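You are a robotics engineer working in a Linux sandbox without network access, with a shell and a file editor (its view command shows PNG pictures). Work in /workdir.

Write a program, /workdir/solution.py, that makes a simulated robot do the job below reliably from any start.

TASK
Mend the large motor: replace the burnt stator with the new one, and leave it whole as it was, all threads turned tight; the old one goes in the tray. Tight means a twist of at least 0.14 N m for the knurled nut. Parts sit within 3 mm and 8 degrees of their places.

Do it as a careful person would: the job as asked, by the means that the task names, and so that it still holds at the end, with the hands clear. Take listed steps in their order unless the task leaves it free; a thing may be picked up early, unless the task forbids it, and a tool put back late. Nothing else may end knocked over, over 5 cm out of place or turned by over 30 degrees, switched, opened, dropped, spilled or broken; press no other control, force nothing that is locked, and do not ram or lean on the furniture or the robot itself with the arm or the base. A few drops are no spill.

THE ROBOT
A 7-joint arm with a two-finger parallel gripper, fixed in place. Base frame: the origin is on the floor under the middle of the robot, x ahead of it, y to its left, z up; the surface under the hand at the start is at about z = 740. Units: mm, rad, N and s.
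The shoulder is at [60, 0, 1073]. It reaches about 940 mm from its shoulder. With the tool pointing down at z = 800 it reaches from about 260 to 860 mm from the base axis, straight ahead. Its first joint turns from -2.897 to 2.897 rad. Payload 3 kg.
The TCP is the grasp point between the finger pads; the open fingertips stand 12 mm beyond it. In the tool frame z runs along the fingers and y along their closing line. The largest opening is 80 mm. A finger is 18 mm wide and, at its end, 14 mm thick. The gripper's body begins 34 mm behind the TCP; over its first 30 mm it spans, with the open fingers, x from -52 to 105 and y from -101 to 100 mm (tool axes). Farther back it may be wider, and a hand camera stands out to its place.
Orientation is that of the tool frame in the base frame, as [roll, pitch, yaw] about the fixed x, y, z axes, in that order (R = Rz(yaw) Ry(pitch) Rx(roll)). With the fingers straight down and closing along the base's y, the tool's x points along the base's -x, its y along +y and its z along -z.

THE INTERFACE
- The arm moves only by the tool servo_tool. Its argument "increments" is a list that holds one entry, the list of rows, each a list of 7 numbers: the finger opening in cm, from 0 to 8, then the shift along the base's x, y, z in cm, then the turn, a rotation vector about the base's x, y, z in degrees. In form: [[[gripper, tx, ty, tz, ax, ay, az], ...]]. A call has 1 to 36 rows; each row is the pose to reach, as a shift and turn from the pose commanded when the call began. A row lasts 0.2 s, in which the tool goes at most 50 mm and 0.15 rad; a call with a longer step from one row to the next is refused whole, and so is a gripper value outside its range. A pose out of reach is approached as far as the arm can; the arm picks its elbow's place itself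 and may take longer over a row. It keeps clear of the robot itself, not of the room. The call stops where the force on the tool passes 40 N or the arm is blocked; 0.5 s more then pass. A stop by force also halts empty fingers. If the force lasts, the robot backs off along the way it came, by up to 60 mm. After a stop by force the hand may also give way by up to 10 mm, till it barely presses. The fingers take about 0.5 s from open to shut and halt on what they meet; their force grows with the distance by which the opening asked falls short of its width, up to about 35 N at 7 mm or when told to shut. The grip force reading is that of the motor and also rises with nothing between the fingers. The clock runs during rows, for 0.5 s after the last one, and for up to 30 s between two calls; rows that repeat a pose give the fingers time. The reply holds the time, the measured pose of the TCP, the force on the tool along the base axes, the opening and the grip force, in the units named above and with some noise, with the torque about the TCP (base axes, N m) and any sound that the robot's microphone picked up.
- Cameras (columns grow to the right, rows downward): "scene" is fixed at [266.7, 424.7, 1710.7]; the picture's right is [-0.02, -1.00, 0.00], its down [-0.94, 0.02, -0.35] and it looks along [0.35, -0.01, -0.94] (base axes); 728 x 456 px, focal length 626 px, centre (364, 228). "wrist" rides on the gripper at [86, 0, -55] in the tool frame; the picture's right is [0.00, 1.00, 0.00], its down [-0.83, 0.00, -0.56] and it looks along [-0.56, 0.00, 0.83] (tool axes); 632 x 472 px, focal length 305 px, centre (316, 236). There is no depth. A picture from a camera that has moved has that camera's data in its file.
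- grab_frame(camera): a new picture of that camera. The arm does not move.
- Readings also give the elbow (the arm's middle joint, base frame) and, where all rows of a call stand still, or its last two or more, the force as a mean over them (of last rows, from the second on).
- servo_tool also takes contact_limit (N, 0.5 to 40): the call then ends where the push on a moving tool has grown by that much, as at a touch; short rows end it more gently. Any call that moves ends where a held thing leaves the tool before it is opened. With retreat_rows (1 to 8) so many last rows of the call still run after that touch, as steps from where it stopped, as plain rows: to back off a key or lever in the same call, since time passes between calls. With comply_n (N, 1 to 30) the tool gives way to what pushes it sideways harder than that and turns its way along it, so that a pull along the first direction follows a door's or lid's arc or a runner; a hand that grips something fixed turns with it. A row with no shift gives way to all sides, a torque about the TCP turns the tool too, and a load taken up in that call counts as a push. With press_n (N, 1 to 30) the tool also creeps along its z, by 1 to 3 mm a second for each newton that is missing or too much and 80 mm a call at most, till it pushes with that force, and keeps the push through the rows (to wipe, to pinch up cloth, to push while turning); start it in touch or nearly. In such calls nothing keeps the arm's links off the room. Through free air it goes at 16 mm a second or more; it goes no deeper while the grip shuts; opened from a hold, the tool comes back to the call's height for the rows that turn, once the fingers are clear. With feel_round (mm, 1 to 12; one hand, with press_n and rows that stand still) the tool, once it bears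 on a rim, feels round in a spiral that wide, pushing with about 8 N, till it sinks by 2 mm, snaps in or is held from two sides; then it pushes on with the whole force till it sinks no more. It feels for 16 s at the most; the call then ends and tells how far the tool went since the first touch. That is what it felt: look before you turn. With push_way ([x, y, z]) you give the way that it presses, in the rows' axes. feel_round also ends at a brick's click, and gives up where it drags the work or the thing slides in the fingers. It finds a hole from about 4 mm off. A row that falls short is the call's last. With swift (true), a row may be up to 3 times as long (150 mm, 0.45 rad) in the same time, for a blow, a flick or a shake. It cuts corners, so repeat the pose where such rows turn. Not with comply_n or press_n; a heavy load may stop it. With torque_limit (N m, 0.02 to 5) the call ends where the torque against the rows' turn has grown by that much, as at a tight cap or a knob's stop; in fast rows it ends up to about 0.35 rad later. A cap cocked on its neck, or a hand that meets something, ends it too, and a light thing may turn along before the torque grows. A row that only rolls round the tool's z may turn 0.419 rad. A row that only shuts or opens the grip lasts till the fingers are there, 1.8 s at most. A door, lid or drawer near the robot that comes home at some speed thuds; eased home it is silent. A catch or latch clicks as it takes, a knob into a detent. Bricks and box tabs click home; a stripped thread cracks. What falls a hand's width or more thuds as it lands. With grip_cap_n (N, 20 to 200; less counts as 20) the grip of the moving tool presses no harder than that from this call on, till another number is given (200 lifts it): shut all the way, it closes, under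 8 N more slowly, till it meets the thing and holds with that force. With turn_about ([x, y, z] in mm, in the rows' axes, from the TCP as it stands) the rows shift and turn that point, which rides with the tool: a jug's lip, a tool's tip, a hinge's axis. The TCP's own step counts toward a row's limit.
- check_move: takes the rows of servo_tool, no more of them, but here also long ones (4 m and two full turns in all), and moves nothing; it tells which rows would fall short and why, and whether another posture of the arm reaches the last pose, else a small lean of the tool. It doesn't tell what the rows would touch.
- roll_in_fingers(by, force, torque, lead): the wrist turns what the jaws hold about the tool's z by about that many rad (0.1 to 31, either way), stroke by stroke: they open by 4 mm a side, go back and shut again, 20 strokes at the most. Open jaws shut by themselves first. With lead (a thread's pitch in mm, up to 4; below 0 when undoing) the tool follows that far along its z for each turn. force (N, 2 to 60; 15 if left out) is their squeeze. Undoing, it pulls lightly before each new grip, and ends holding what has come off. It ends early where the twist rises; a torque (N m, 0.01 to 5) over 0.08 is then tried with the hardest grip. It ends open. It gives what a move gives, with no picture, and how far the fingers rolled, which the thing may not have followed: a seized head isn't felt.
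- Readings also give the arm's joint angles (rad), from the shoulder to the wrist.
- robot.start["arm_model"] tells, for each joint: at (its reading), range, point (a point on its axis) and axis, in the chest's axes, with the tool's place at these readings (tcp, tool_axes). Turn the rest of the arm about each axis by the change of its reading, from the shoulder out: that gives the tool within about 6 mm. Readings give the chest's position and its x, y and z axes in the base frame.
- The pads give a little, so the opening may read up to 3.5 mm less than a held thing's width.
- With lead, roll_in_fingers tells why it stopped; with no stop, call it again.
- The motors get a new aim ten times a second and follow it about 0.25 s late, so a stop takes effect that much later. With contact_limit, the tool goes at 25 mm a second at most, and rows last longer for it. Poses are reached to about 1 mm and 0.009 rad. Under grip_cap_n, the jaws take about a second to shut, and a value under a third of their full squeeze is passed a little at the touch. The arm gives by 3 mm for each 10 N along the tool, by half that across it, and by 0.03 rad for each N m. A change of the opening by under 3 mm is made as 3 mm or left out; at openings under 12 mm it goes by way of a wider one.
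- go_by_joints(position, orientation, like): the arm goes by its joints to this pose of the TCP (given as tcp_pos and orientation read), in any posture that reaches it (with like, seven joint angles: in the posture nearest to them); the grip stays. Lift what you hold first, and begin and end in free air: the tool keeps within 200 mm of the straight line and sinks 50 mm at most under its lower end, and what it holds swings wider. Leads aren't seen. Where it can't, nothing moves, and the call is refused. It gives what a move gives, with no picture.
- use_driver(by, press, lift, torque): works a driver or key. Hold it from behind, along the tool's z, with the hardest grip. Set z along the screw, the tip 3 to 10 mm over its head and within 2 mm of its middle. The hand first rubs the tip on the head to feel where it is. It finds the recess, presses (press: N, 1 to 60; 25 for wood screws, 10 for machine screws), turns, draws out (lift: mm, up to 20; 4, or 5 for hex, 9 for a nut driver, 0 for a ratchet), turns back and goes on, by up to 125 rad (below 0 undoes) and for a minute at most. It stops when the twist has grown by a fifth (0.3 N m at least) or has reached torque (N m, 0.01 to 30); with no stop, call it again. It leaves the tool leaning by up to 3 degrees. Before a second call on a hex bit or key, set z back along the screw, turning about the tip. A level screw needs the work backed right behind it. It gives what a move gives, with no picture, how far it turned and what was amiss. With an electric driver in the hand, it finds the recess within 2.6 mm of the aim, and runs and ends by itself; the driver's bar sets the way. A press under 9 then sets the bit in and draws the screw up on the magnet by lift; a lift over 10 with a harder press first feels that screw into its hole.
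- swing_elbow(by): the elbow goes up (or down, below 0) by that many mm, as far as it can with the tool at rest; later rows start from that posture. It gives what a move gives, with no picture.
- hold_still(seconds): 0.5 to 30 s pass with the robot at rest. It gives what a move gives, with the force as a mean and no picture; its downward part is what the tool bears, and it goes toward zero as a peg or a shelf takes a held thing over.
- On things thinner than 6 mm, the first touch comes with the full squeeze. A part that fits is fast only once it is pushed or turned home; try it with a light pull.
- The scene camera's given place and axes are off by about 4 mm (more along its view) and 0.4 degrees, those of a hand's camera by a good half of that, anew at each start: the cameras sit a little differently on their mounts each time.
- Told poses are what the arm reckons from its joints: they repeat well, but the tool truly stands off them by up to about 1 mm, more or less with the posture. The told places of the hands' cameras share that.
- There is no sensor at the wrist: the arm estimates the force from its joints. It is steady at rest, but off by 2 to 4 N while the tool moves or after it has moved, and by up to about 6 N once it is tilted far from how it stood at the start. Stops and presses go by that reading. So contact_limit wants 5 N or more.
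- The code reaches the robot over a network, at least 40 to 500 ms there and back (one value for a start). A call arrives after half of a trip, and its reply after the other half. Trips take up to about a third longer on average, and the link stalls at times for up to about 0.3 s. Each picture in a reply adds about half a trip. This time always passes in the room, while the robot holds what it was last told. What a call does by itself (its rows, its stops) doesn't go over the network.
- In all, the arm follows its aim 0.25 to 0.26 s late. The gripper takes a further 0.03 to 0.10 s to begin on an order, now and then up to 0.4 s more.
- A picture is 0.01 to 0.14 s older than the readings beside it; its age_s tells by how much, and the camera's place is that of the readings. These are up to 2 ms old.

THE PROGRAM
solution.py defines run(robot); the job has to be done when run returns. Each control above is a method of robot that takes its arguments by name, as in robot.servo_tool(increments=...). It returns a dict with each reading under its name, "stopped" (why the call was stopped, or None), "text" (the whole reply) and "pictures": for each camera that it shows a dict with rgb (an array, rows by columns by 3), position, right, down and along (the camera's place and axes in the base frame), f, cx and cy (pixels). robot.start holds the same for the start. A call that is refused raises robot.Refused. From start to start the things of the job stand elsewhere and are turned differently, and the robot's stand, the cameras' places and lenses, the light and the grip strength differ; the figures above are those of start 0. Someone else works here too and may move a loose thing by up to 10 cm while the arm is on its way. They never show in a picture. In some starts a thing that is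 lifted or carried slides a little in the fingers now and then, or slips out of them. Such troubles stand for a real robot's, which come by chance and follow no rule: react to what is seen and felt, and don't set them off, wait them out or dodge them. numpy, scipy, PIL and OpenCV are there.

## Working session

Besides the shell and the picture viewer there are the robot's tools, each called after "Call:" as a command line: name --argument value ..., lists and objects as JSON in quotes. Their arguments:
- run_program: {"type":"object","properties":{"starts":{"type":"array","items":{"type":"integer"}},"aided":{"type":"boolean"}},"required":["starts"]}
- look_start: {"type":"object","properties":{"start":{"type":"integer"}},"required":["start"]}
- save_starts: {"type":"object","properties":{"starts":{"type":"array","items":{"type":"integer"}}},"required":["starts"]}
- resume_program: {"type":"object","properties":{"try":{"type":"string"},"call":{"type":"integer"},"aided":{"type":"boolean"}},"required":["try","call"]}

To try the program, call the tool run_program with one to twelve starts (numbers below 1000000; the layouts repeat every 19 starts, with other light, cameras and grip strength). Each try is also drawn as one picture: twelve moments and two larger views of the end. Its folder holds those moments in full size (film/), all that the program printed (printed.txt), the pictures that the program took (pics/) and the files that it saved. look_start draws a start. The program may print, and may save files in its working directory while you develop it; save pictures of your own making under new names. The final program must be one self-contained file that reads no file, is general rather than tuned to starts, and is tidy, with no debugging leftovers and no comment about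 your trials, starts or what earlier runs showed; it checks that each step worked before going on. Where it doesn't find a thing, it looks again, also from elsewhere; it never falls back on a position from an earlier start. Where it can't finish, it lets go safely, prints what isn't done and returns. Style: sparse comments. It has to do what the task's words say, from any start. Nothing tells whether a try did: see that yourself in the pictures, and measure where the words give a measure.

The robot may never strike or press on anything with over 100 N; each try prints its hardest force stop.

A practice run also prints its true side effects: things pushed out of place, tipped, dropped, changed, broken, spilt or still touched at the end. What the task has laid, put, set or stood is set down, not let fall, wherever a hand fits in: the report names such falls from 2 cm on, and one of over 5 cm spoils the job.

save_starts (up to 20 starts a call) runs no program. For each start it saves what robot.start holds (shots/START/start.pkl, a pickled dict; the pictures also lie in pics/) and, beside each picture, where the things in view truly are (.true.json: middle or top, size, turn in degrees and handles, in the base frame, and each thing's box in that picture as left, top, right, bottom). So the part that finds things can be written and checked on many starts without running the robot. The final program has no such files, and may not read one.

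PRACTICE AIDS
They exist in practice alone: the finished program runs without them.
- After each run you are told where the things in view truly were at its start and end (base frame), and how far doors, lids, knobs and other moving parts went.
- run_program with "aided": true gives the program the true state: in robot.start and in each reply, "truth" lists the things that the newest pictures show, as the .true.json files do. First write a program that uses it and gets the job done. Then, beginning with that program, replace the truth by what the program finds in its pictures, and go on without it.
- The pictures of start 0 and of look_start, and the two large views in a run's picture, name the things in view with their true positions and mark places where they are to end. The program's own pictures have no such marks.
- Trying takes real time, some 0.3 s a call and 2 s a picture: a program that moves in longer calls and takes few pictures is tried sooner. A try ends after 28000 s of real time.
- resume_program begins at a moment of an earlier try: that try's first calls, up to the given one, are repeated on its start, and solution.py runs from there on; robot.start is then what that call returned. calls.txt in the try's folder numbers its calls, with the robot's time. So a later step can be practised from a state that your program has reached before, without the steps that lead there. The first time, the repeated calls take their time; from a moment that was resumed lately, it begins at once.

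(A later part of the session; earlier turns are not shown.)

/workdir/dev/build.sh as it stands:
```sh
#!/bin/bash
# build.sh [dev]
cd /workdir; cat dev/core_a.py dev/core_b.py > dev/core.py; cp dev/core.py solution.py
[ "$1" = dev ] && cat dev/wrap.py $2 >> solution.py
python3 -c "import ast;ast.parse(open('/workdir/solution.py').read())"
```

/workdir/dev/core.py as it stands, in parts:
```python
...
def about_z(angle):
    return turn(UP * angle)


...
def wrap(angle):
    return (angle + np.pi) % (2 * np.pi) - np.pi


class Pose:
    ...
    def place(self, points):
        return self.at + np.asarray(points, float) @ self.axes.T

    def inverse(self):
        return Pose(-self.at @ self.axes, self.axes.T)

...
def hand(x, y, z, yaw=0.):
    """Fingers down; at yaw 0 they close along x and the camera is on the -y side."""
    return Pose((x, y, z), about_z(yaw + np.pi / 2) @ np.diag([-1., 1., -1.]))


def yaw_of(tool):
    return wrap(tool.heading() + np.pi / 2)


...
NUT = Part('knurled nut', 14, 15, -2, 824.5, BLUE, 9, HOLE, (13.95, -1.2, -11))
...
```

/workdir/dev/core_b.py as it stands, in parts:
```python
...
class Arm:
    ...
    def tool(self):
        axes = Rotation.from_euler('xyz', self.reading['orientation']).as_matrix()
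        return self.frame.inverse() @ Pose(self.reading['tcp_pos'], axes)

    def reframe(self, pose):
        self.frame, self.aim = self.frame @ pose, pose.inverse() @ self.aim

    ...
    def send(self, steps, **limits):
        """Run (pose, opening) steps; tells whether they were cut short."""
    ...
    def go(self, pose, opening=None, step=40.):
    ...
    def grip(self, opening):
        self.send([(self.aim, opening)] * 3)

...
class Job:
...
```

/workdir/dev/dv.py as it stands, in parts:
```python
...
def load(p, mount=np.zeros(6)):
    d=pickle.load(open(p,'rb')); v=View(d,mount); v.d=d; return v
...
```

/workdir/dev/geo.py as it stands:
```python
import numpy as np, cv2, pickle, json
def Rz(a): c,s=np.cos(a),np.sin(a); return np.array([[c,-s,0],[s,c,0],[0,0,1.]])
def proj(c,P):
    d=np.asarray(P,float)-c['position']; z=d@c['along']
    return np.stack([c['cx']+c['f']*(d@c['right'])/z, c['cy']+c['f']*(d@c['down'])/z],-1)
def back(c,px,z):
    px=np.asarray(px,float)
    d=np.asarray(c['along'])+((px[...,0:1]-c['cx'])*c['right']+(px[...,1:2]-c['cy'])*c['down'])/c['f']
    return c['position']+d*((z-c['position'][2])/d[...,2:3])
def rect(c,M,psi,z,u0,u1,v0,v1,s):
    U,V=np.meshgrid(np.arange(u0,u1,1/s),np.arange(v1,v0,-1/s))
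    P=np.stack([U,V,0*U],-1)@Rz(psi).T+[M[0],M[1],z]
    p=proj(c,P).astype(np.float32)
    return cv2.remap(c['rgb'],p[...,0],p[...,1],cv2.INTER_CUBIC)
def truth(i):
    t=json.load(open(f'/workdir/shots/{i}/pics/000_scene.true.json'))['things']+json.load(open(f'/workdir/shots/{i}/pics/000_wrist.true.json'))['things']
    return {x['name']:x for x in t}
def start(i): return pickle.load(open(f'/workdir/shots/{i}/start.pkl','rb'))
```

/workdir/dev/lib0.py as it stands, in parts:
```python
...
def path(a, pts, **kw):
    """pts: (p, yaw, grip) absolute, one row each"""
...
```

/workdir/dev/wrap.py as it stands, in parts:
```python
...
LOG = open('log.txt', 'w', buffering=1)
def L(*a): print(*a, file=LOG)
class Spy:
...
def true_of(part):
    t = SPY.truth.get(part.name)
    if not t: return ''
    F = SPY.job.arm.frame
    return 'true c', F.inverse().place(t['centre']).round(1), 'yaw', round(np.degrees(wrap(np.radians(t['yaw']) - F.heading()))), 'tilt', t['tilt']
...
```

```bash
cd /workdir; cat > dev/lg.sh <<'EOF'
#!/bin/bash
sed 's/np.float64//g; s/array//g; s/  */ /g; s/\[ /[/g; s/ \]/]/g; s/the force on the tool changed by as much as was asked.*/TOUCH/; s/; the commanded pose[^{]*//; s/stopped in //' "$1"
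EOF
chmod +x dev/lg.sh; dev/lg.sh runs/014_start0/log.txt | grep -v ">> stroke\|>> measure_held\|>> plan_grip\|>> locate\| pic " | awk '/>> unscrew/{u=1} u&&c++>6&&c<56{next} {print}' | cut -c1-170 | sed -n '1,215p' | sed 's/servo //; s/ Tz [-0-9.]*//'
```

```text
>> find_motor
2 2.9 [-19.7 -129.8 999.5] yaw -39.4 tilt 0.1 F [0.1 1.4 -1.3] w 79.9 elb 30 
3 5.0 [-20. -130.5 999.6] yaw -0.1 tilt 0.1 F [0.4 0.7 0.] w 79.9 elb 31 
>> calibrate
5 7.2 [-0.1 0.4 909.1] yaw 0.3 tilt 0.1 F [-0. -0.3 -1.4] w 79.9 elb -56 
 fit knurled nut [0.87 3.1 824.5] hd 0.0 tilt 0.0 moved [-0. 0.9 0.] agree 0.76 shows 1.00 true c [4.3 4.2 817.] yaw -2 tilt 0
7 10.3 [0.4 -0.1 850.1] yaw 63.0 tilt 0.1 F [0.4 0.6 -1.8] w 79.9 elb -33 
 fit knurled nut [2.5 1.47 824.5] hd -0.0 tilt 0.0 moved [-1.9 0.8 0.] agree 0.39 shows 1.00 true c [4.3 4.2 817.] yaw -2 tilt 0
9 15.0 [0.1 0. 849.6] yaw -63.3 tilt 0.2 F [-1.3 -1.1 -1.] w 79.9 elb -93 
 fit knurled nut [2.62 6.58 824.5] hd 0.0 tilt 0.0 moved [1.8 1. 0.] agree 0.55 shows 1.00 true c [4.3 4.2 817.] yaw -2 tilt 0
11 18.0 [0.2 -0.3 864.6] yaw -0.1 tilt 0.2 F [-0.3 -1.1 -0.7] w 79.9 elb -60 
 fit knurled nut [1.04 3.72 824.5] hd 0.0 tilt 0.0 moved [0.1 1.9 0.] agree 0.78 shows 1.00 true c [4.3 4.2 817.] yaw -2 tilt 0
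 mount [-0.09 0.1 0.05] [-2.12 -38.33 -88.48] motor [519.42 431.12 0.] -44.87025990515944 true c [0.5 0.3 817.] yaw 0 tilt 0
>> survey
13 20.5 [-19.9 -130.6 1000.2] yaw 0.1 tilt 0.1 F [0.7 -0. -2.8] w 79.9 elb -15 
14 21.5 swing {'by': 300} [-19.8 -130.5 1000.1] yaw 0.1 tilt 0.1 F [0.9 -0.2 -2.6] w 79.9 elb -17 {'out of reach, approached as far as the arm can': 'row 1'}
 mat [214. 202.] tray (([151.08, 50.62, 744.]), 'hd 6.1 tilt 0.0') new (([-102.31, 91.43, 763.4]), 'hd 0.0 tilt 0.0') true c [-105.4 88.2 752.] yaw -16 tilt 10
>> pick knurled nut
16 23.8 [0.4 -0.7 849.8] yaw 0.1 tilt 0.3 F [0.7 0.1 -1.4] w 79.9 elb -53 
 fit knurled nut [0.14 0.01 824.21] hd -90.0 tilt 0.0 moved [0.1 0. -0.3] agree 0.95 shows 1.00 true c [0.5 0.3 817.] yaw 0 tilt 0
 plan (([0.14, 0.01, 824.21]), 'hd -90.0 tilt 0.0') tool yaw 0.0 crowd 0.0
>> unscrew (([0. , 0. , 824.5]), 'hd -90.0 tilt 0.0')
18 26.9 [0.1 -0.1 850.] yaw -60.0 tilt 0.2 F [0.8 -0.9 0.3] w 38.2 elb -82 
19 28.0 [0.5 -0.1 844.5] yaw -60.0 tilt 0.2 F [0.2 -1.3 1.4] w 38.2 elb -83 
20 29.9 {'conta': 6} [0.1 -0.2 822.3] yaw -59.9 tilt 0.2 F [0.5 -0.2 -1.6] w 38.2 elb -84 
21 32.2 [0.1 -0.1 822.5] yaw -59.9 tilt 0.2 F [0.2 0.5 -1.6] w 27.1 elb -84 
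22 34.4 [-0.4 -0.1 822.9] yaw 60.0 tilt 0.2 F [-0.4 -0.4 1.] w 26.6 elb -18 
 lag -0.0007 true c [0.5 0.3 817.] yaw 105 tilt 0
 lag -0.0007 true c [0.5 0.3 824.] yaw 106 tilt 0
57 131.5 [0.1 -0. 828.7] yaw 60.0 tilt 0.2 F [1.1 2.8 -9.1] w 26.6 elb -22 
58 132.6 [0.1 -0. 828.7] yaw 60.0 tilt 0.2 F [0.4 -0.1 -2.6] w 26.6 elb -22 
59 136.6 [-0.3 -0.2 828.9] yaw -60.0 tilt 0.2 F [-0.2 -0.9 -1.9] w 26.6 elb -82 
60 138.7 [0.3 -0.3 829.8] yaw 60.0 tilt 0.1 F [1.6 -1.1 -2.2] w 26.6 elb -23 
 lag 0.0003 true c [0.5 0.3 824.] yaw -135 tilt 0
61 140.0 [0.3 -0.3 829.8] yaw 60.0 tilt 0.1 F [0.8 -0.4 -7.7] w 26.6 elb -23 
62 141.2 [0.3 -0.3 829.8] yaw 60.0 tilt 0.1 F [0.6 -2.3 -2.4] w 26.6 elb -22 
63 145.2 [0.2 0. 828.8] yaw -60.1 tilt 0.1 F [2.2 -1.3 -1.1] w 26.6 elb -83 
64 147.3 [0. 0.1 829.5] yaw 60.0 tilt 0.1 F [1.5 0.2 -1.2] w 26.6 elb -22 
 lag 0.0003 true c [0.5 0.3 824.] yaw -15 tilt 0
65 148.6 [0. 0.1 829.5] yaw 60.0 tilt 0.1 F [1.1 1.8 -8.9] w 26.6 elb -22 
66 149.7 [0. 0.1 829.5] yaw 60.0 tilt 0.1 F [1.2 -0.9 -1.4] w 26.6 elb -22 
67 153.7 [0.4 0.1 829.5] yaw -60.2 tilt 0.1 F [0.1 0.2 -2.] w 26.6 elb -85 
68 155.8 [0.1 0.1 829.9] yaw 60.0 tilt 0.1 F [-0.4 0.1 -1.4] w 26.6 elb -21 
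 lag 0.0003 true c [1.2 -0.4 825.] yaw 106 tilt 0
69 157.1 [0.4 -0.1 832.6] yaw 59.9 tilt 0.1 F [0.2 -0.4 -2.] w 26.6 elb -21 
70 158.5 {'conta': 15} [0.1 -0.2 840.7] yaw 60.0 tilt 0.1 F [0.6 0.9 -1.8] w 26.6 elb -21 
>> park knurled nut
71 161.2 [-19.6 -100.7 840.5] yaw 0.3 tilt 0.2 F [0.3 -1.4 -1.5] w 26.6 elb -49 
 fit knurled nut [-19.66 -99.67 842.31] hd -89.7 tilt 1.7 moved [-0.1 1. -0.2] agree 0.92 shows 1.00 true c [-18.8 -100.7 836.] yaw 46 tilt 0
73 163.2 [-19.5 -100.2 777.5] yaw 0.3 tilt 0.1 F [0.9 1.3 -1.6] w 26.6 elb -54 
74 166.1 {'conta': 6} [-19.3 -99.7 752.5] yaw -0.1 tilt 0.1 F [0.1 -1.3 -0.2] w 26.6 elb -57 row 11: TOUCH
75 167.4 [-20.2 -100.5 752.5] yaw -0.1 tilt 0.1 F [0.4 -1.7 -0.6] w 43.7 elb -58 
76 169.1 [-20. -100.3 849.8] yaw -0.1 tilt 0.1 F [-0.1 -0.6 -0.5] w 43.7 elb -49 
>> pick ball bearing
77 170.7 [-0.4 -0.8 849.7] yaw -0.1 tilt 0.2 F [0.4 -1. 0.1] w 43.7 elb -47 
 fit ball bearing [0.11 -0.01 809.47] hd -90.0 tilt 0.0 moved [0.1 -0. -0.] agree 0.70 shows 0.79 true c [0.5 0.3 804.] yaw 0 tilt 0
 plan (([0.11, -0.01, 809.47]), 'hd -90.0 tilt 0.0') tool yaw 0.0 crowd 0.0
79 172.3 [-0.6 -0.5 838.] yaw 0.2 tilt 0.1 F [-0.4 -0.6 0.8] w 37.7 elb -50 
80 174.4 {'conta': 6} [-1.1 -0.5 813.] yaw 0.4 tilt 0.1 F [-0.1 0.1 0.2] w 37.7 elb -51 
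81 175.9 [-0.4 -0.5 813.4] yaw 0.4 tilt 0.1 F [-0.5 -0.8 0.3] w 21.1 elb -51 
82 178.0 {'conta': 15} [0.1 -0.2 841.1] yaw 0.4 tilt 0.1 F [1.8 -1.4 -0.6] w 21.1 elb -49 
>> park ball bearing
83 180.0 [-30.9 -158.5 841.5] yaw 0.3 tilt 0.2 F [-1. -0.3 -1.] w 21.1 elb -44 
 fit ball bearing [-30.99 -157.61 837.23] hd -89.7 tilt 0.3 moved [-0.1 0.9 -0.3] agree 0.89 shows 1.00 true c [-31. -158. 833.] yaw 0 tilt 0
85 181.9 [-30.9 -159.2 778.] yaw 0.3 tilt 0.2 F [-0.9 -0.2 -1.3] w 21.1 elb -58 
86 184.8 {'conta': 6} [-30.3 -159.2 753.3] yaw 0.3 tilt 0.2 F [0.4 -0.6 -2.] w 21.1 elb -58 row 11: TOUCH
87 186.1 [-30.4 -159.1 753.3] yaw 0.3 tilt 0.2 F [0.5 -0.4 -2.3] w 37.9 elb -58 
88 187.8 [-30.7 -158.7 850.3] yaw 0.3 tilt 0.2 F [0.1 -1.1 -1.7] w 37.9 elb -44 
>> pick motor bell
89 189.8 [-0.1 0.5 849.6] yaw -0.1 tilt 0.0 F [0.1 0.1 -0.8] w 37.9 elb -51 
 fit motor bell [-0.04 0.05 799.52] hd -90.0 tilt 0.0 moved [-0. 0. 0.] agree 0.76 shows 0.92 true c [-0.2 -0.4 783.] yaw 0 tilt 0
 plan (([-0.04, 0.05, 799.52]), 'hd -90.0 tilt 0.0') tool yaw 0.0 crowd 44.80410037806678
91 191.7 [-0.4 0.6 838.3] yaw -0.2 tilt 0.1 F [-0.6 -1. -0.5] w 66.0 elb -51 
92 194.6 {'conta': 6} [-0.2 0.5 791.9] yaw -0.1 tilt 0.1 F [1.2 0.4 -2.] w 66.0 elb -51 
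93 196.1 [-0.1 0.4 791.8] yaw -0.2 tilt 0.1 F [1.2 0.5 -2.] w 49.7 elb -51 
94 199.6 {'conta': 15} [-0.1 0.3 854.2] yaw -0.1 tilt 0.1 F [0.4 0.3 -2.7] w 49.7 elb -48 
>> park motor bell
95 201.3 [-92.1 -109.8 854.3] yaw -0.2 tilt 0.1 F [-0.8 -2. -3.1] w 49.7 elb -69 
 fit motor bell [-92.22 -110.19 862.54] hd -90.2 tilt 0.4 moved [-0.1 -0.4 0.2] agree 0.80 shows 0.50 true c [-91.7 -109.8 845.] yaw 0 tilt 0
97 203.2 [-92.2 -109.1 790.8] yaw -0.2 tilt 0.1 F [-1.3 -0.7 -3.6] w 49.7 elb -84 
98 206.1 {'conta': 6} [-92.2 -109.1 765.7] yaw -0.2 tilt 0.1 F [-0.1 0.2 -0.9] w 49.7 elb -87 row 11: TOUCH
99 207.6 [-92.2 -109.1 765.7] yaw -0.2 tilt 0.1 F [-0.2 0.4 -1.4] w 65.8 elb -87 
100 209.4 [-92.3 -109.7 850.1] yaw -0.1 tilt 0.1 F [0.2 0.9 -2.1] w 65.8 elb -71 
>> pick spacer sleeve
101 211.1 [0.5 -0.5 849.7] yaw -0.1 tilt 0.2 F [0.4 -0.2 -0.5] w 65.8 elb -51 
 fit spacer sleeve [0.1 -0. 796.13] hd -90.0 tilt 0.0 moved [0.1 -0. 0.1] agree 0.64 shows 0.79 true c [0.5 0.3 790.] yaw 0 tilt 0
 plan (([0.1 , -0. , 796.13]), 'hd -90.0 tilt 0.0') tool yaw 0.0 crowd 0.0
103 212.9 [-0.2 -0.4 838.2] yaw -0.1 tilt 0.1 F [-1.2 -0.6 0.] w 32.6 elb -51 
104 215.6 {'conta': 6} [0. -0. 797.1] yaw -0.1 tilt 0.1 F [0.8 -1.1 -1.7] w 32.6 elb -52 
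105 217.1 [0. -0. 797.1] yaw -0.1 tilt 0.1 F [0.7 -1. -1.7] w 16.1 elb -52 
106 219.8 {'conta': 15} [0.5 -0.7 841.2] yaw -0.1 tilt 0.1 F [-0.4 0.4 -1.1] w 16.1 elb -50 
>> park spacer sleeve
107 221.5 [36.4 -116.6 841.1] yaw -0.1 tilt 0.1 F [0.5 -1.6 -2.7] w 16.1 elb -34 
 fit spacer sleeve [36.33 -116.69 840.25] hd -90.1 tilt 0.5 moved [-0. -0. 0.2] agree 0.99 shows 1.00 true c [36.3 -116.4 834.] yaw 0 tilt 0
109 223.4 [35.7 -116.3 778.1] yaw -0.1 tilt 0.1 F [-0.4 -1. -1.] w 16.1 elb -36 
110 226.3 {'conta': 6} [35.9 -116.2 753.2] yaw -0.1 tilt 0.1 F [2.1 -0. -0.3] w 16.1 elb -34 row 11: TOUCH
111 227.8 [35.9 -116.2 753.2] yaw -0.1 tilt 0.1 F [2.1 0.3 -1.] w 33.1 elb -34 
112 229.6 [36.4 -116.5 849.6] yaw -0.1 tilt 0.1 F [0.3 -1.8 -2.1] w 33.1 elb -31 
>> pick burnt stator
113 231.3 [0.1 -0.5 849.3] yaw -0.1 tilt 0.2 F [2.5 0.2 -2.4] w 33.1 elb -50 
 fit burnt stator [0.03 -0.01 784.03] hd -90.0 tilt 0.0 moved [0. -0. 0.] agree 0.91 shows 1.00 true c [-0.2 -7.5 771.] yaw 0 tilt 0
 plan (([0.03, -0.01, 784.03]), 'hd -90.0 tilt 0.0') tool yaw 0.04359416856945921 crowd 84.69547760868181
115 233.2 [0.2 -0.4 837.8] yaw 0.4 tilt 0.1 F [0.3 -0.1 -2.7] w 57.1 elb -50 
116 236.4 {'conta': 6} [0.5 -0.5 787.] yaw 0.4 tilt 0.1 F [-1.1 -1.3 -1.5] w 57.1 elb -50 
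117 238.0 [0.4 -0.5 786.9] yaw 0.4 tilt 0.1 F [-1.5 -1.1 -1.4] w 40.1 elb -50 
118 241.9 {'conta': 15} [0.1 0.2 857.5] yaw 0.4 tilt 0.1 F [1.8 -2.2 -2.] w 40.1 elb -46 
>> scrap burnt stator
119 245.5 [150.5 50.6 857.1] yaw -89.6 tilt 0.2 F [1.6 0.6 -2.] w 40.1 elb -28 
 fit burnt stator [151.35 50.61 853.89] hd -179.9 tilt 0.7 moved [0.9 0. 0.3] agree 0.95 shows 1.00 true c [144.2 50.2 841.] yaw -90 tilt 0
121 247.4 [151.6 50.3 798.1] yaw -89.6 tilt 0.3 F [-0.7 -0.6 -3.1] w 40.1 elb -26 
122 250.5 {'conta': 6} [151.9 51.1 772.2] yaw -89.6 tilt 0.2 F [-0.2 -2.5 -1.9] w 40.1 elb -24 row 12: TOUCH
123 252.1 [151.9 51.1 772.2] yaw -89.6 tilt 0.2 F [-0.2 -2.3 -2.1] w 49.2 elb -24 
124 253.8 [151.9 51.3 850.2] yaw -89.6 tilt 0.2 F [1. -1.3 0.9] w 49.2 elb -27 
>> pick new stator
125 257.3 [-102.4 66.5 874.5] yaw -0.1 tilt 0.1 F [0.8 0.4 -1.8] w 49.2 elb -80 
 fit new stator [-103.57 96.84 763.32] hd -106.3 tilt 9.7 moved [-0. -0. -0.1] agree 0.92 shows 0.96 true c [-105.4 88.2 752.] yaw -16 tilt 10
 plan (([-103.57, 96.84, 763.32]), 'hd -106.3 tilt 9.7') tool yaw -16.318484416166815 crowd 0.0
127 259.2 [-101.9 103.5 849.8] yaw -16.3 tilt 9.8 F [-0.6 -0.5 -1.5] w 57.1 elb -71 
128 260.5 [-101.5 103.8 802.4] yaw -16.3 tilt 9.8 F [-0.6 -0.9 -1.5] w 57.1 elb -72 
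 fit new stator [-103.28 97.71 763.38] hd -106.4 tilt 9.3 moved [0.3 0.9 0.1] agree 0.96 shows 0.96 true c [-105.4 88.2 752.] yaw -16 tilt 10
130 261.9 [-101.4 103.2 794.9] yaw -16.3 tilt 9.3 F [0. 0. -2.7] w 57.1 elb -73 
131 264.1 {'conta': 6} [-103.2 98.8 766.4] yaw -16.3 tilt 9.3 F [0.4 -1. -1.9] w 57.1 elb -74 
132 266.1 [-103.2 98.8 766.5] yaw -16.3 tilt 9.3 F [0.4 -0.6 -1.7] w 40.1 elb -74 
133 267.8 [-103.3 98.4 857.9] yaw -16.3 tilt 9.3 F [-0.1 -0.6 -3.9] w 40.1 elb -75 
>> slide_on new stator
134 269.7 [0.1 0.3 858.] yaw -0.1 tilt 0.1 F [0.6 -0.1 -3.6] w 40.1 elb -48 
 fit new stator [-0.03 -0.07 854.06] hd -89.9 tilt 0.8 moved [-0.1 -0.4 -0.4] agree 0.88 shows 0.92 true c [0.5 -8.2 841.] yaw 0 tilt 1
136 271.3 [0.1 0.3 857.5] yaw -0.1 tilt 0.1 F [0.4 -0.4 -3.7] w 40.1 elb -48 
137 275.9 {'conta': 6} [-0.3 0.7 787.7] yaw -0.1 tilt 0.1 F [-1.4 -0.7 0.5] w 40.1 elb -48 row 20: TOUCH
138 277.4 [-0.3 0.7 787.6] yaw -0.1 tilt 0.1 F [-1.3 -0.4 0.2] w 57.1 elb -48 
139 279.0 [0.2 0.5 849.7] yaw -0.1 tilt 0.1 F [0.4 -0.8 -0.5] w 57.1 elb -46 
>> check_seated new stator
140 280.1 [0.3 0.5 849.6] yaw -0.1 tilt 0.1 F [0.4 -0.8 -0.5] w 57.1 elb -46 
 fit new stator [-0.18 -0.04 783.32] hd -90.2 tilt 0.0 moved [-0.2 -0. 0.3] agree 0.84 shows 0.88 true c [0.5 -8.2 771.] yaw 0 tilt 0
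>> pick spacer sleeve
142 282.6 [35.7 -141.2 850.4] yaw -0.1 tilt 0.1 F [-0.8 -0.8 -2.6] w 57.1 elb -24 
 fit spacer sleeve [36.04 -116.02 752.] hd -90.0 tilt 0.0 moved [-0. -0.5 -0.] agree 1.00 shows 1.00 true c [36.3 -116.4 746.] yaw 0 tilt 0
 plan (([36.04, -116.02, 752.]), 'hd -90.0 tilt 0.0') tool yaw 0.0 crowd 0.0
144 284.1 [36.1 -115.9 850.1] yaw -0.1 tilt 0.1 F [0.1 -0.4 -0.9] w 33.1 elb -27 
145 285.4 [36.3 -115.9 789.] yaw -0.1 tilt 0.1 F [0.5 -3.9 0.8] w 33.1 elb -31 
 fit spacer sleeve [36.22 -115.93 752.] hd -90.0 tilt 0.0 moved [0.2 0.1 0.] agree 1.00 shows 1.00 true c [36.3 -116.4 746.] yaw 0 tilt 0
147 286.8 [36.2 -115.9 781.6] yaw -0.1 tilt 0.1 F [-0.6 -2.6 -0.6] w 33.1 elb -32 
148 288.9 {'conta': 6} [36.3 -116.3 752.9] yaw -0.1 tilt 0.1 F [0.4 -2.8 -0.4] w 33.1 elb -29 
149 290.4 [36.4 -116.4 752.8] yaw -0.1 tilt 0.1 F [0.6 -2.9 -0.5] w 16.1 elb -29 
150 292.2 [36.2 -115.7 841.6] yaw -0.1 tilt 0.1 F [1.6 0.6 -0.5] w 16.1 elb -29 
>> slide_on spacer sleeve
151 293.9 [-0.4 0.3 841.2] yaw -0.1 tilt 0.1 F [0.4 -0.2 -2.3] w 16.1 elb -47 
 fit spacer sleeve [-0.48 0.33 840.68] hd -90.1 tilt 0.3 moved [-0.1 0.1 0.5] agree 0.99 shows 1.00 true c [0.5 0.3 834.] yaw 0 tilt 0
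153 295.5 [0.2 -0.5 841.1] yaw -0.1 tilt 0.1 F [0.6 -0.3 -2.6] w 16.1 elb -46 
154 299.0 {'conta': 6} [-0.5 0.3 796.6] yaw -0.1 tilt 0.1 F [0.3 -0. -1.2] w 16.1 elb -46 row 14: TOUCH
155 300.6 [-0.5 0.3 796.6] yaw -0.1 tilt 0.1 F [0.3 0.3 -1.7] w 33.1 elb -46 
156 302.1 [0.1 -0.2 850.2] yaw -0.1 tilt 0.1 F [-0. -0.8 -2.2] w 33.1 elb -44 
>> check_seated spacer sleeve
157 303.3 [0.2 -0.1 850.] yaw -0.1 tilt 0.1 F [0.2 -0.6 -2.1] w 33.1 elb -44 
 fit spacer sleeve [-0.06 -0. 796.41] hd -90.0 tilt 0.0 moved [-0.1 -0. 0.4] agree 0.53 shows 0.79 true c [0.5 0.3 790.] yaw 0 tilt 0
>> pick motor bell
159 305.8 [-91.8 -134.7 850.] yaw -0.1 tilt 0.1 F [1.1 -0.6 0.] w 33.1 elb -59 
 fit motor bell [-92.19 -109.88 774.] hd -90.0 tilt 0.0 moved [-0.1 -2.6 -0.] agree 0.86 shows 0.79 true c [-91.7 -109.8 757.] yaw 0 tilt 0
 plan (([-92.19, -109.88, 774.]), 'hd -90.0 tilt 0.0') tool yaw 0.0 crowd 0.0
161 307.3 [-92.1 -110.6 849.9] yaw -0.1 tilt 0.1 F [0.4 -1.1 -0.5] w 66.0 elb -62 
162 308.6 [-91.4 -110.2 801.7] yaw -0.1 tilt 0.1 F [1.1 -0.7 -0.8] w 66.0 elb -74 
 fit motor bell [-92.21 -109.84 774.] hd -90.0 tilt 0.0 moved [-0. 0. -0.] agree 0.85 shows 0.83 true c [-91.7 -109.8 757.] yaw 0 tilt 0
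164 310.1 [-91.8 -110.1 793.6] yaw -0.1 tilt 0.1 F [0.2 -1.5 -0.9] w 66.0 elb -75 
165 312.3 {'conta': 6} [-91.6 -109.8 766.2] yaw -0.1 tilt 0.1 F [-0.6 -0.3 -1.] w 66.0 elb -78 
166 313.8 [-91.5 -109.9 766.1] yaw -0.1 tilt 0.2 F [-0.3 -0.4 -0.9] w 49.7 elb -78 
167 315.5 [-92.4 -109.9 854.1] yaw -0.1 tilt 0.1 F [0.6 -0.4 -2.9] w 49.7 elb -63 
>> slide_on motor bell
168 317.2 [0.4 -0. 854.3] yaw -0.1 tilt 0.0 F [0.1 -0.2 -2.7] w 49.7 elb -44 
 fit motor bell [0.32 0.18 862.27] hd -90.1 tilt 0.2 moved [-0.1 0.2 -0.] agree 0.85 shows 0.50 true c [1.2 -0.4 845.] yaw 0 tilt 0
170 318.8 [0.3 -0.3 853.9] yaw -0.1 tilt 0.1 F [0.1 -0.6 -2.7] w 49.7 elb -44 
171 323.1 {'conta': 6} [0.6 0. 792.1] yaw -0.1 tilt 0.1 F [-0.1 -1.3 0.3] w 49.7 elb -43 row 18: TOUCH
172 324.8 [0.6 0. 792.1] yaw -0.1 tilt 0.1 F [0.1 -1. 0.2] w 65.8 elb -43 
173 326.3 [0.3 -0.5 849.5] yaw -0.0 tilt 0.1 F [-1.1 0.1 -2.3] w 65.8 elb -42 
>> check_seated motor bell
174 327.5 [0.4 -0.4 849.4] yaw -0.0 tilt 0.1 F [-1. 0.3 -2.2] w 65.8 elb -42 
 fit motor bell [0.14 0.04 799.72] hd -90.0 tilt 0.0 moved [0.1 0. 0.2] agree 0.65 shows 0.83 true c [1.2 -0.4 783.] yaw 0 tilt 0
>> pick ball bearing
176 330.1 [-30.5 -183.9 849.8] yaw -0.1 tilt 0.1 F [-0.9 -0.2 -2.1] w 65.8 elb -35 
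 fit ball bearing [-30.3 -158.09 749.] hd -90.0 tilt 0.0 moved [0.1 0. -0.] agree 0.79 shows 1.00 true c [-30.3 -158.7 744.] yaw 0 tilt 0
 plan (([-30.3 , -158.09, 749.]), 'hd -90.0 tilt 0.0') tool yaw 0.0 crowd 0.0
178 331.5 [-30.9 -158.1 849.5] yaw -0.1 tilt 0.1 F [-1. 2. -3.] w 37.7 elb -38 
179 332.9 [-30.7 -158.3 788.8] yaw -0.1 tilt 0.1 F [-0.6 -1. -0.5] w 37.7 elb -50 
 fit ball bearing [-30.49 -158.28 749.] hd -90.0 tilt 0.0 moved [-0.2 -0.2 0.] agree 0.92 shows 1.00 true c [-30.3 -158.7 744.] yaw 0 tilt 0
181 334.4 [-30.5 -158.1 780.4] yaw -0.1 tilt 0.1 F [-1.5 -0.5 0.1] w 37.7 elb -51 
182 336.5 {'conta': 6} [-30.8 -158.2 753.2] yaw -0.1 tilt 0.1 F [2.1 -0.1 -0.1] w 37.7 elb -51 
183 338.1 [-30.8 -158.3 753.2] yaw -0.1 tilt 0.1 F [2.1 -0.3 -0.4] w 21.1 elb -51 
184 339.8 [-30.6 -159. 840.5] yaw -0.1 tilt 0.1 F [-1.8 -0.7 0.2] w 21.1 elb -42 
>> slide_on ball bearing
185 341.7 [0.2 -0.4 840.4] yaw -0.1 tilt 0.1 F [0.1 0.1 -0.9] w 21.1 elb -44 
 fit ball bearing [0.19 -0.35 836.33] hd -90.1 tilt 0.3 moved [-0. 0. -0.1] agree 0.80 shows 1.00 true c [0.5 -1.1 832.] yaw 0 tilt 0
187 343.2 [0.1 -0.5 840.5] yaw -0.1 tilt 0.1 F [0.2 -0.1 -0.9] w 21.1 elb -44 
188 345.9 {'conta': 6} [0.2 0.6 813.1] yaw -0.1 tilt 0.1 F [-2.3 -0.9 -0.8] w 21.1 elb -44 row 10: TOUCH
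189 347.5 [0.2 0.6 813.1] yaw -0.1 tilt 0.1 F [-2.3 -0.6 -1.5] w 37.9 elb -44 
190 348.8 [-0.1 0.4 849.6] yaw -0.1 tilt 0.1 F [-0.4 -1.4 -1.7] w 37.9 elb -42 
>> check_seated ball bearing
191 350.0 [-0.1 0.5 849.4] yaw -0.1 tilt 0.1 F [-0.1 -1.6 -1.6] w 37.9 elb -42 
 fit ball bearing [0. -0.02 809.94] hd -90.0 tilt 0.0 moved [0. -0. -0.6] agree 0.79 shows 0.79 true c [0.5 0.3 804.] yaw 0 tilt 0
>> pick knurled nut
193 352.2 [-19.7 -125. 849.6] yaw -0.1 tilt 0.1 F [-0.3 0. -2.1] w 37.9 elb -39 
 fit knurled nut [-19.24 -100.28 755.] hd -90.0 tilt 0.0 moved [0. -0.9 -0.] agree 1.00 shows 1.00 true c [-19.5 -100. 747.] yaw 45 tilt 0
 plan (([-19.24, -100.28, 755.]), 'hd -90.0 tilt 0.0') tool yaw 0.0 crowd 0.0
195 353.8 [-20. -100.3 849.6] yaw -0.1 tilt 0.1 F [0.9 0.8 -2.] w 43.9 elb -41 
196 355.1 [-19.7 -100. 788.7] yaw -0.1 tilt 0.1 F [0.3 0.1 -2.] w 43.9 elb -49 
 fit knurled nut [-19.3 -99.8 755.] hd -90.0 tilt 0.0 moved [-0.1 0.5 -0.] agree 0.99 shows 1.00 true c [-19.5 -100. 747.] yaw 45 tilt 0
198 356.6 [-20. -99.8 781.3] yaw -0.1 tilt 0.1 F [-0.1 0.6 0.] w 43.9 elb -50 
199 358.7 {'conta': 6} [-19.7 -99.8 753.2] yaw -0.1 tilt 0.1 F [-0.4 -1.9 -1.5] w 43.9 elb -50 
200 360.2 [-19.5 -99.5 752.4] yaw -0.1 tilt 0.0 F [-0.4 -1.8 -2.2] w 26.6 elb -50 
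201 361.9 [-20.1 -99.9 840.9] yaw -0.1 tilt 0.0 F [1.3 0.8 -2.7] w 26.6 elb -44 
>> screw_on knurled nut
202 364.7 [-0.2 -0.1 840.2] yaw 59.8 tilt 0.3 F [-1.9 -0.3 -1.2] w 26.6 elb -16 
 fit knurled nut [-1.51 0.52 841.74] hd -30.2 tilt 1.6 moved [-1.3 0.6 -0.5] agree 0.92 shows 1.00 true c [0.5 -1.1 835.] yaw 105 tilt 0
204 367.6 {'conta': 6} [-0.3 0.1 829.7] yaw 60.1 tilt 0.0 F [-0.3 0.1 -1.3] w 26.6 elb -15 row 9: TOUCH
205 368.6 [-0.3 0.1 829.7] yaw 60.1 tilt 0.0 F [-0.1 -0.3 0.8] w 26.6 elb -15 
206 370.8 [0.4 0.1 829.1] yaw -60.3 tilt 0.0 F [1. -2.3 1.5] w 26.6 elb -75 
 lag -0.0061 true c [0.5 0.3 824.] yaw -15 tilt 0
```

```bash
cd /workdir
cat > dev/e1.py <<'EOF'

def run(robot):
    global SPY
    SPY = Spy(robot); j = Job.__new__(Job); j.robot = SPY; j.arm = a = Arm(SPY); SPY.job = j; j.held = None; j.mount = j.white = None
    a.reframe(Pose((519.42, 431.12, 0), about_z(np.radians(-44.87))))
    def sweep(z, shut, speed, limit, way=-1):
        a.grip(38); a.go(hand(0, 0, z, -way * .5), 38)
        if shut: a.grip(0)
        n = min(30, int(1 / speed))
        a.send([(hand(0, 0, z, -way * .5 + way * speed * (k + 1)), a.opening) for k in range(n)], torque_limit=limit)
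        L('@', 'nut' if shut else 'air', way, speed, limit, 'turned %.3f of %.2f' % (way * yaw_of(a.tool) + .5, n * speed), 'STOP' if a.reading['stopped'] else '', 'Tz', a.reading['torque'][2], *true_of(NUT))
    for speed in (.02, .08):
        for limit in (.1, .15, .2, .3, .4):
            sweep(822.5, False, speed, limit)
    for speed in (.02, .08):
        for limit in (.15, .2, .3, .4, .5, .7):
            sweep(822.5, True, speed, limit)
    for limit in (.15, .2, .3, .4):
        sweep(822.5, True, .02, limit, +1)
    for by, torque in ((.6, .2), (.6, .2), (.8, .2), (.6, .3), (.6, .6)):
        a.grip(38); a.go(hand(0, 0, 822.5, .3), 38)
        a.reading = SPY.roll_in_fingers(by=by, force=20, torque=torque, lead=1.25); a.aim = a.tool
        L('@ roll', by, torque, [l for l in a.reading['text'].split('\n')[-6:] if not l.startswith(('chest', 'elbow', 'joint'))], a.reading['stopped'], *true_of(NUT))
EOF
dev/build.sh dev dev/e1.py
```

```text
(no output)
```

Call:
resume_program --try "014_start0" --call 248 --aided true

```text
start 0: the program ran to its end; ended at 752 s after 109 calls; force stops 0; side effects: none; picture: runs/015_start0/film.png
truly, at the start (base frame, mm): new stator middle [507.0, 568.0, 752.0], turned -61.0 degrees; motor bell middle [520.0, 431.0, 783.0], turned -45.0 degrees; ball bearing middle [520.0, 431.0, 804.0], turned -45.0 degrees; knurled nut middle [520.0, 431.0, 817.0], turned -45.0 degrees; burnt stator middle [514.0, 426.0, 771.0], turned -45.0 degrees; scrap top [660.0, 359.0, 744.0], turned -39.0 degrees; yellow plug middle [257.0, 614.0, 745.0], turned -45.0 degrees; yellow plug middle [286.0, 586.0, 745.0], turned -45.0 degrees; yellow plug middle [314.0, 557.0, 745.0], turned -45.0 degrees; charging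 lead middle [330.0, 687.0, 743.0]; charging lead middle [358.0, 658.0, 743.0]; charging lead middle [387.0, 630.0, 743.0]; yellow plug middle [403.0, 760.0, 745.0], turned -45.0 degrees; yellow plug middle [431.0, 731.0, 745.0], turned -45.0 degrees; yellow plug middle [459.0, 703.0, 745.0], turned -45.0 degrees
truly, at the end (base frame, mm): new stator middle [514.0, 426.0, 771.0], turned -45.0 degrees; spacer sleeve middle [520.0, 431.0, 790.0], turned -45.0 degrees; motor bell middle [520.0, 430.0, 783.0], turned -45.0 degrees; ball bearing middle [520.0, 431.0, 804.0], turned -45.0 degrees; knurled nut middle [520.0, 431.0, 817.0], turned 59.0 degrees; burnt stator middle [659.0, 364.0, 756.0], turned -135.0 degrees; scrap top [660.0, 359.0, 744.0], turned -39.0 degrees; tray middle [660.0, 359.0, 752.0], turned -39.0 degrees; charging lead middle [387.0, 630.0, 743.0]; yellow plug middle [314.0, 557.0, 745.0], turned -45.0 degrees; yellow plug middle [459.0, 703.0, 745.0], turned -45.0 degrees; charging lead middle [358.0, 658.0, 743.0]; yellow plug middle [286.0, 586.0, 745.0], turned -45.0 degrees; motor leaflet middle [738.0, 667.0, 873.0], turned -41.0 degrees; yellow plug middle [431.0, 731.0, 745.0], turned -45.0 degrees; charging lead middle [330.0, 687.0, 743.0]
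```

```bash
cd /workdir; dev/lg.sh runs/015_start0/log.txt | grep "^@\|roll_" | cut -c1-700; tail -3 runs/015_start0/calls.txt
```

```text
@ air -1 0.02 0.1 turned 0.598 of 0.60 Tz -0.04 true c [0.5 0.3 817.] yaw 105 tilt 0
@ air -1 0.02 0.15 turned 0.596 of 0.60 STOP Tz 0.03 true c [0.5 0.3 817.] yaw 105 tilt 0
@ air -1 0.02 0.2 turned 0.598 of 0.60 Tz 0.03 true c [0.5 0.3 817.] yaw 105 tilt 0
@ air -1 0.02 0.3 turned 0.598 of 0.60 Tz -0.03 true c [0.5 0.3 817.] yaw 105 tilt 0
@ air -1 0.02 0.4 turned 0.593 of 0.60 Tz -0.16 true c [0.5 0.3 817.] yaw 105 tilt 0
@ air -1 0.08 0.1 turned 0.954 of 0.96 Tz -0.04 true c [0.5 0.3 817.] yaw 105 tilt 0
@ air -1 0.08 0.15 turned 0.890 of 0.96 STOP Tz 0.16 true c [0.5 0.3 817.] yaw 105 tilt 0
@ air -1 0.08 0.2 turned 0.961 of 0.96 Tz 0.1 true c [0.5 0.3 817.] yaw 105 tilt 0
@ air -1 0.08 0.3 turned 0.961 of 0.96 Tz -0.02 true c [0.5 0.3 817.] yaw 105 tilt 0
@ air -1 0.08 0.4 turned 0.961 of 0.96 Tz 0.04 true c [0.5 0.3 817.] yaw 105 tilt 0
@ nut -1 0.02 0.15 turned 0.004 of 0.60 STOP Tz -0.26 true c [0.5 0.3 817.] yaw 104 tilt 0
@ nut -1 0.02 0.2 turned 0.005 of 0.60 STOP Tz -0.16 true c [0.5 0.3 817.] yaw 104 tilt 0
@ nut -1 0.02 0.3 turned 0.010 of 0.60 STOP Tz 0.0 true c [0.5 0.3 817.] yaw 104 tilt 0
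@ nut -1 0.02 0.4 turned 0.024 of 0.60 STOP Tz -0.01 true c [0.5 0.3 817.] yaw 104 tilt 0
@ nut -1 0.02 0.5 turned 0.033 of 0.60 STOP Tz 0.04 true c [0.5 0.3 817.] yaw 104 tilt 0
@ nut -1 0.02 0.7 turned 0.584 of 0.60 Tz 0.43 true c [0.5 0.3 817.] yaw 104 tilt 0
@ nut -1 0.08 0.15 turned 0.007 of 0.96 STOP Tz -0.12 true c [0.5 0.3 817.] yaw 105 tilt 0
@ nut -1 0.08 0.2 turned 0.013 of 0.96 STOP Tz 0.02 true c [0.5 0.3 817.] yaw 104 tilt 0
@ nut -1 0.08 0.3 turned 0.024 of 0.96 STOP Tz -0.01 true c [0.5 0.3 817.] yaw 104 tilt 0
@ nut -1 0.08 0.4 turned 0.038 of 0.96 STOP Tz 0.0 true c [0.5 0.3 817.] yaw 104 tilt 0
@ nut -1 0.08 0.5 turned 0.584 of 0.96 STOP Tz -0.13 true c [0.5 0.3 817.] yaw 104 tilt 0
@ nut -1 0.08 0.7 turned 0.961 of 0.96 Tz -0.08 true c [0.5 0.3 817.] yaw 104 tilt 0
@ nut 1 0.02 0.15 turned 0.011 of 0.60 STOP Tz 0.02 true c [0.5 0.3 817.] yaw 106 tilt 0
@ nut 1 0.02 0.2 turned 0.016 of 0.60 STOP Tz 0.05 true c [0.5 0.3 817.] yaw 107 tilt 0
@ nut 1 0.02 0.3 turned 0.597 of 0.60 Tz -0.01 true c [0.5 0.3 817.] yaw 141 tilt 0
@ nut 1 0.02 0.4 turned 0.595 of 0.60 Tz 0.08 true c [0.5 0.3 817.] yaw 173 tilt 0
97 709.1 roll_ {'by': 0.6, 'force': 20, 'torqu': 0.2, 'lead': 1.25} [0. 0.1 822.3] yaw -17.5 tilt 0.2 F [1.4 -1.4 -1.9] Tz -0.01 w 42.2 elb -22 {'fingers rolled': 0.593, 'strokes': 1}
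@ roll 0.6 0.2 ['fingers rolled: 0.593', 'strokes: 1'] None true c [0.5 0.3 817.] yaw 139 tilt 0
100 718.6 roll_ {'by': 0.6, 'force': 20, 'torqu': 0.2, 'lead': 1.25} [0. 0.1 821.9] yaw -17.3 tilt 0.1 F [0.2 -2.1 -1.3] Tz -0.02 w 42.7 elb -10 {'fingers rolled': 0.593, 'strokes': 1}
@ roll 0.6 0.2 ['fingers rolled: 0.593', 'strokes: 1'] None true c [0.5 0.3 817.] yaw 118 tilt 0
103 734.0 roll_ {'by': 0.8, 'force': 20, 'torqu': 0.2, 'lead': 1.25} [0.1 -0.4 823.] yaw 5.8 tilt 0.1 F [0.8 -0.5 -2.] Tz 0.1 w 41.8 elb 4 the twist at the wrist rose to the torque asked for {'fingers rolled': 0.175, 'strokes': 2}
@ roll 0.8 0.2 ['fingers rolled: 0.175', 'strokes: 2', 'stopped: the twist at the wrist rose to the torque asked for'] the twist at the wrist rose to the torque asked for true c [0.5 0.3 817.] yaw 111 tilt 0
106 743.0 roll_ {'by': 0.6, 'force': 20, 'torqu': 0.3, 'lead': 1.25} [0.1 -0.5 822.8] yaw -17.3 tilt 0.1 F [-0.4 0.4 -1.4] Tz 0.16 w 42.5 elb -2 {'fingers rolled': 0.593, 'strokes': 1}
@ roll 0.6 0.3 ['fingers rolled: 0.593', 'strokes: 1'] None true c [0.5 0.3 817.] yaw 104 tilt 0
109 752.2 roll_ {'by': 0.6, 'force': 20, 'torqu': 0.6, 'lead': 1.25} [0.3 0.3 822.2] yaw -17.0 tilt 0.3 F [-0.2 -0.6 -1.1] Tz -0.01 w 42.5 elb -0 {'fingers rolled': 0.593, 'strokes': 1}
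@ roll 0.6 0.6 ['fingers rolled: 0.593', 'strokes: 1'] None true c [0.5 0.3 817.] yaw 104 tilt 0
355 744.6 s servo_tool
356 746.5 s servo_tool
357 752.2 s roll_in_fingers
```

```bash
cd /workdir
cat > dev/e2.py <<'EOF'

def run(robot):
    global SPY
    SPY = Spy(robot); j = Job.__new__(Job); j.robot = SPY; j.arm = a = Arm(SPY); SPY.job = j; j.held = None; j.mount = j.white = None
    a.reframe(Pose((519.42, 431.12, 0), about_z(np.radians(-44.87))))
    a.grip(57)
    def probe(x, y, yaw):
        a.go(hand(x, y, 792, np.radians(yaw)))
        t = a.probe(hand(x, y, 764, np.radians(yaw)), step=4, force=5)
        p = a.tool.inverse().place((0, 0, 820))
        L('@', p.round(), 'TOUCH' if t else 'free')
        a.go(hand(x, y, 792, np.radians(yaw)))
    a.go(hand(0, 62, 850))
    for d, yaws in ((62, range(-120, 121, 20)), (76, range(120, -121, -20)), (90, range(-105, 106, 15)), (104, range(105, -106, -15))):
        for yaw in yaws: probe(0, d, yaw)
    a.go(hand(0, 104, 850, -1.5)); a.go(hand(-48, 0, 850, -1.5))
    for d, yaws in ((46, (-130, -110, -90, -70, -50)), (56, (-50, -70, -90, -110, -130))):
        for yaw in yaws: probe(-d, 0, yaw)
    a.go(hand(-56, 0, 850, -1.5))
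EOF
dev/build.sh dev dev/e2.py
```

```text
(no output)
```

Call:
resume_program --try "014_start0" --call 124 --aided true

```text
start 0: the program ran to its end; ended at 596 s after 203 calls; force stops 0; side effects: none; picture: runs/016_start0/film.png
truly, at the start (base frame, mm): new stator middle [507.0, 568.0, 752.0], turned -61.0 degrees; motor bell middle [520.0, 431.0, 783.0], turned -45.0 degrees; ball bearing middle [520.0, 431.0, 804.0], turned -45.0 degrees; knurled nut middle [520.0, 431.0, 817.0], turned -45.0 degrees; burnt stator middle [514.0, 426.0, 771.0], turned -45.0 degrees; scrap top [660.0, 359.0, 744.0], turned -39.0 degrees; yellow plug middle [257.0, 614.0, 745.0], turned -45.0 degrees; yellow plug middle [286.0, 586.0, 745.0], turned -45.0 degrees; yellow plug middle [314.0, 557.0, 745.0], turned -45.0 degrees; charging lead middle [330.0, 687.0, 743.0]; charging lead middle [358.0, 658.0, 743.0]; charging lead middle [387.0, 630.0, 743.0]; yellow plug middle [403.0, 760.0, 745.0], turned -45.0 degrees; yellow plug middle [431.0, 731.0, 745.0], turned -45.0 degrees; yellow plug middle [459.0, 703.0, 745.0], turned -45.0 degrees
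truly, at the end (base frame, mm): new stator middle [507.0, 568.0, 752.0], turned -61.0 degrees; spacer sleeve middle [463.0, 323.0, 746.0], turned -45.0 degrees; motor bell middle [377.0, 418.0, 757.0], turned -45.0 degrees; ball bearing middle [386.0, 340.0, 744.0], turned -45.0 degrees; knurled nut middle [435.0, 374.0, 747.0], turned 0.0 degrees; burnt stator middle [659.0, 364.0, 756.0], turned -135.0 degrees; scrap top [660.0, 359.0, 744.0], turned -39.0 degrees; charging lead middle [387.0, 630.0, 743.0]; yellow plug middle [314.0, 557.0, 745.0], turned -45.0 degrees; tray middle [660.0, 359.0, 752.0], turned -39.0 degrees; charging lead middle [358.0, 658.0, 743.0]; yellow plug middle [286.0, 586.0, 745.0], turned -45.0 degrees; yellow plug middle [459.0, 703.0, 745.0], turned -45.0 degrees; charging lead middle [330.0, 687.0, 743.0]; yellow plug middle [431.0, 731.0, 745.0], turned -45.0 degrees; motor leaflet middle [738.0, 667.0, 873.0], turned -41.0 degrees
```

```bash
cd /workdir; dev/lg.sh runs/016_start0/log.txt | grep "^@" | tr -d '@.' | tr '\n' ';' | sed 's/TOUCH/T/g; s/free/f/g'; echo; dev/lg.sh runs/016_start0/log.txt | awk '{print $0}' | grep -o "elb [-0-9]*" | sort -k2 -n | tail -1
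```

```text
 [-31 -54 -56] f; [-11 -61 -34] T; [11 -62 -34] T; [32 -53 -56] f; [47 -40 -56] f; [58 -21 -56] f; [62 0 -56] f; [58 22 -56] f; [47 40 -56] f; [30 54 -50] T; [11 61 -34] T; [-11 61 -34] T; [-31 54 -50] T; [-38 65 -56] f; [-14 75 -34] T; [13 75 -34] T; [39 65 -56] f; [58 49 -56] f; [71 25 -57] f; [75 -1 -57] f; [71 -26 -57] f; [58 -49 -56] f; [38 -65 -56] f; [13 -75 -34] T; [-13 -75 -34] T; [-38 -65 -56] f; [-24 -86 -57] f; [-1 -90 -34] T; [24 -86 -57] f; [45 -78 -56] f; [64 -64 -56] f; [78 -44 -56] f; [88 -23 -55] f; [90 0 -50] T; [87 23 -56] f; [78 44 -56] f; [64 64 -56] f; [46 78 -56] f; [24 87 -56] f; [0 90 -34] T; [-23 87 -56] f; [-27 100 -57] f; [-0 104 -52] T; [27 100 -56] f; [51 90 -56] f; [73 74 -57] f; [90 53 -56] f; [101 27 -56] f; [105 -0 -55] f; [101 -27 -55] f; [90 -52 -56] f; [74 -73 -55] f; [53 -90 -56] f; [27 -100 -56] f; [-0 -104 -55] f; [-27 -101 -55] f; [-35 29 -55] f; [-43 15 -45] T; [-47 -1 -45] T; [-44 -15 -45] T; [-35 -31 -42] T; [-43 -35 -57] f; [-53 -20 -46] T; [-56 2 -56] f; [-51 20 -55] f; [-42 36 -56] f;
elb 31
```

```bash
cd /workdir
python3 - <<'EOF'
import sys,pickle; sys.path.insert(0,'dev')
from core import *
import geo
np.set_printoptions(precision=1,suppress=True,linewidth=200)
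for s in range(19):
    T=geo.truth(s); n=T['knurled nut']; F=Pose((*n['centre'][:2],0),about_z(np.radians(n['yaw']))).inverse()
    l=T.get('motor leaflet'); st=T.get('new stator'); tr=T.get('scrap')
    print(s,'leaf',l and (F.place(l['centre']),l['size'],l['yaw']-n['yaw'],l['tilt']),'stator',st and (F.place(st['centre'])[:2],round(np.degrees(wrap(np.radians(st['yaw']-n['yaw']-90)))),round(np.hypot(*st['centre'][:2]))),'tray',tr and F.place(tr.get('centre',tr.get('top')))[:2])
C=pickle.load(open('dev/cal.pkl','rb')); ims=[]
for s in (4,5):
    d=pickle.load(open(f'runs/012_start{s}/s0.pkl','rb')); ims.append(d['rgb'][100:400,116:516,::-1])
    d=pickle.load(open(f'runs/012_start{s}/over.pkl','rb')); ims.append(d['rgb'][172:472,116:516,::-1])
cv2.imwrite('/tmp/a.png',np.vstack([np.hstack(ims[:2]),np.hstack(ims[2:])]))
EOF
```

```text
0 leaf None stator (array([-106.1,   87.7]), -106, 761) tray [149.9  48.1]
1 leaf None stator (array([-29.,  72.]), 57, 756) tray [100. -66.]
2 leaf None stator (array([ -42.4, -114.6]), 34, 619) tray [120.2 -25.5]
3 leaf None stator (array([ -62.2, -103.2]), -179, 676) tray [139.3 -13.4]
4 leaf None stator (array([-12., 178.]), -74, 776) tray [ 109. -103.]
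5 leaf None stator (array([-42., 181.]), -179, 853) tray [134.   4.]
6 leaf None stator (array([-154.1,   -8.5]), 87, 715) tray [140.7  -0.7]
7 leaf None stator (array([-154.,  121.]), -45, 693) tray [123.  44.]
8 leaf None stator (array([  24.7, -195.9]), -118, 606) tray [100.4  25.5]
9 leaf None stator (array([-49.,  92.]), 155, 772) tray [151. -20.]
10 leaf None stator (array([ 12. , 119.5]), 152, 762) tray [142.1 -26.2]
11 leaf None stator (array([ -80.6, -116. ]), -62, 661) tray [125.9  35.4]
12 leaf None stator (array([-120.9,  -64.3]), 33, 709) tray [137.2  31.1]
13 leaf None stator (array([  47., -158.]), 29, 489) tray [129. -39.]
14 leaf None stator (array([ -3.5, 115.3]), 164, 852) tray [111.  -65.8]
15 leaf None stator (array([-45.3, 103.2]), -52, 776) tray [121.6 -70.7]
16 leaf None stator (array([-17.7, 108.2]), -14, 731) tray [118.8  26.9]
17 leaf None stator (array([ 71.4, 139.3]), -120, 797) tray [147.8 -38.9]
18 leaf None stator (array([-49.5, 125.9]), 156, 798) tray [152.7  59.4]
```

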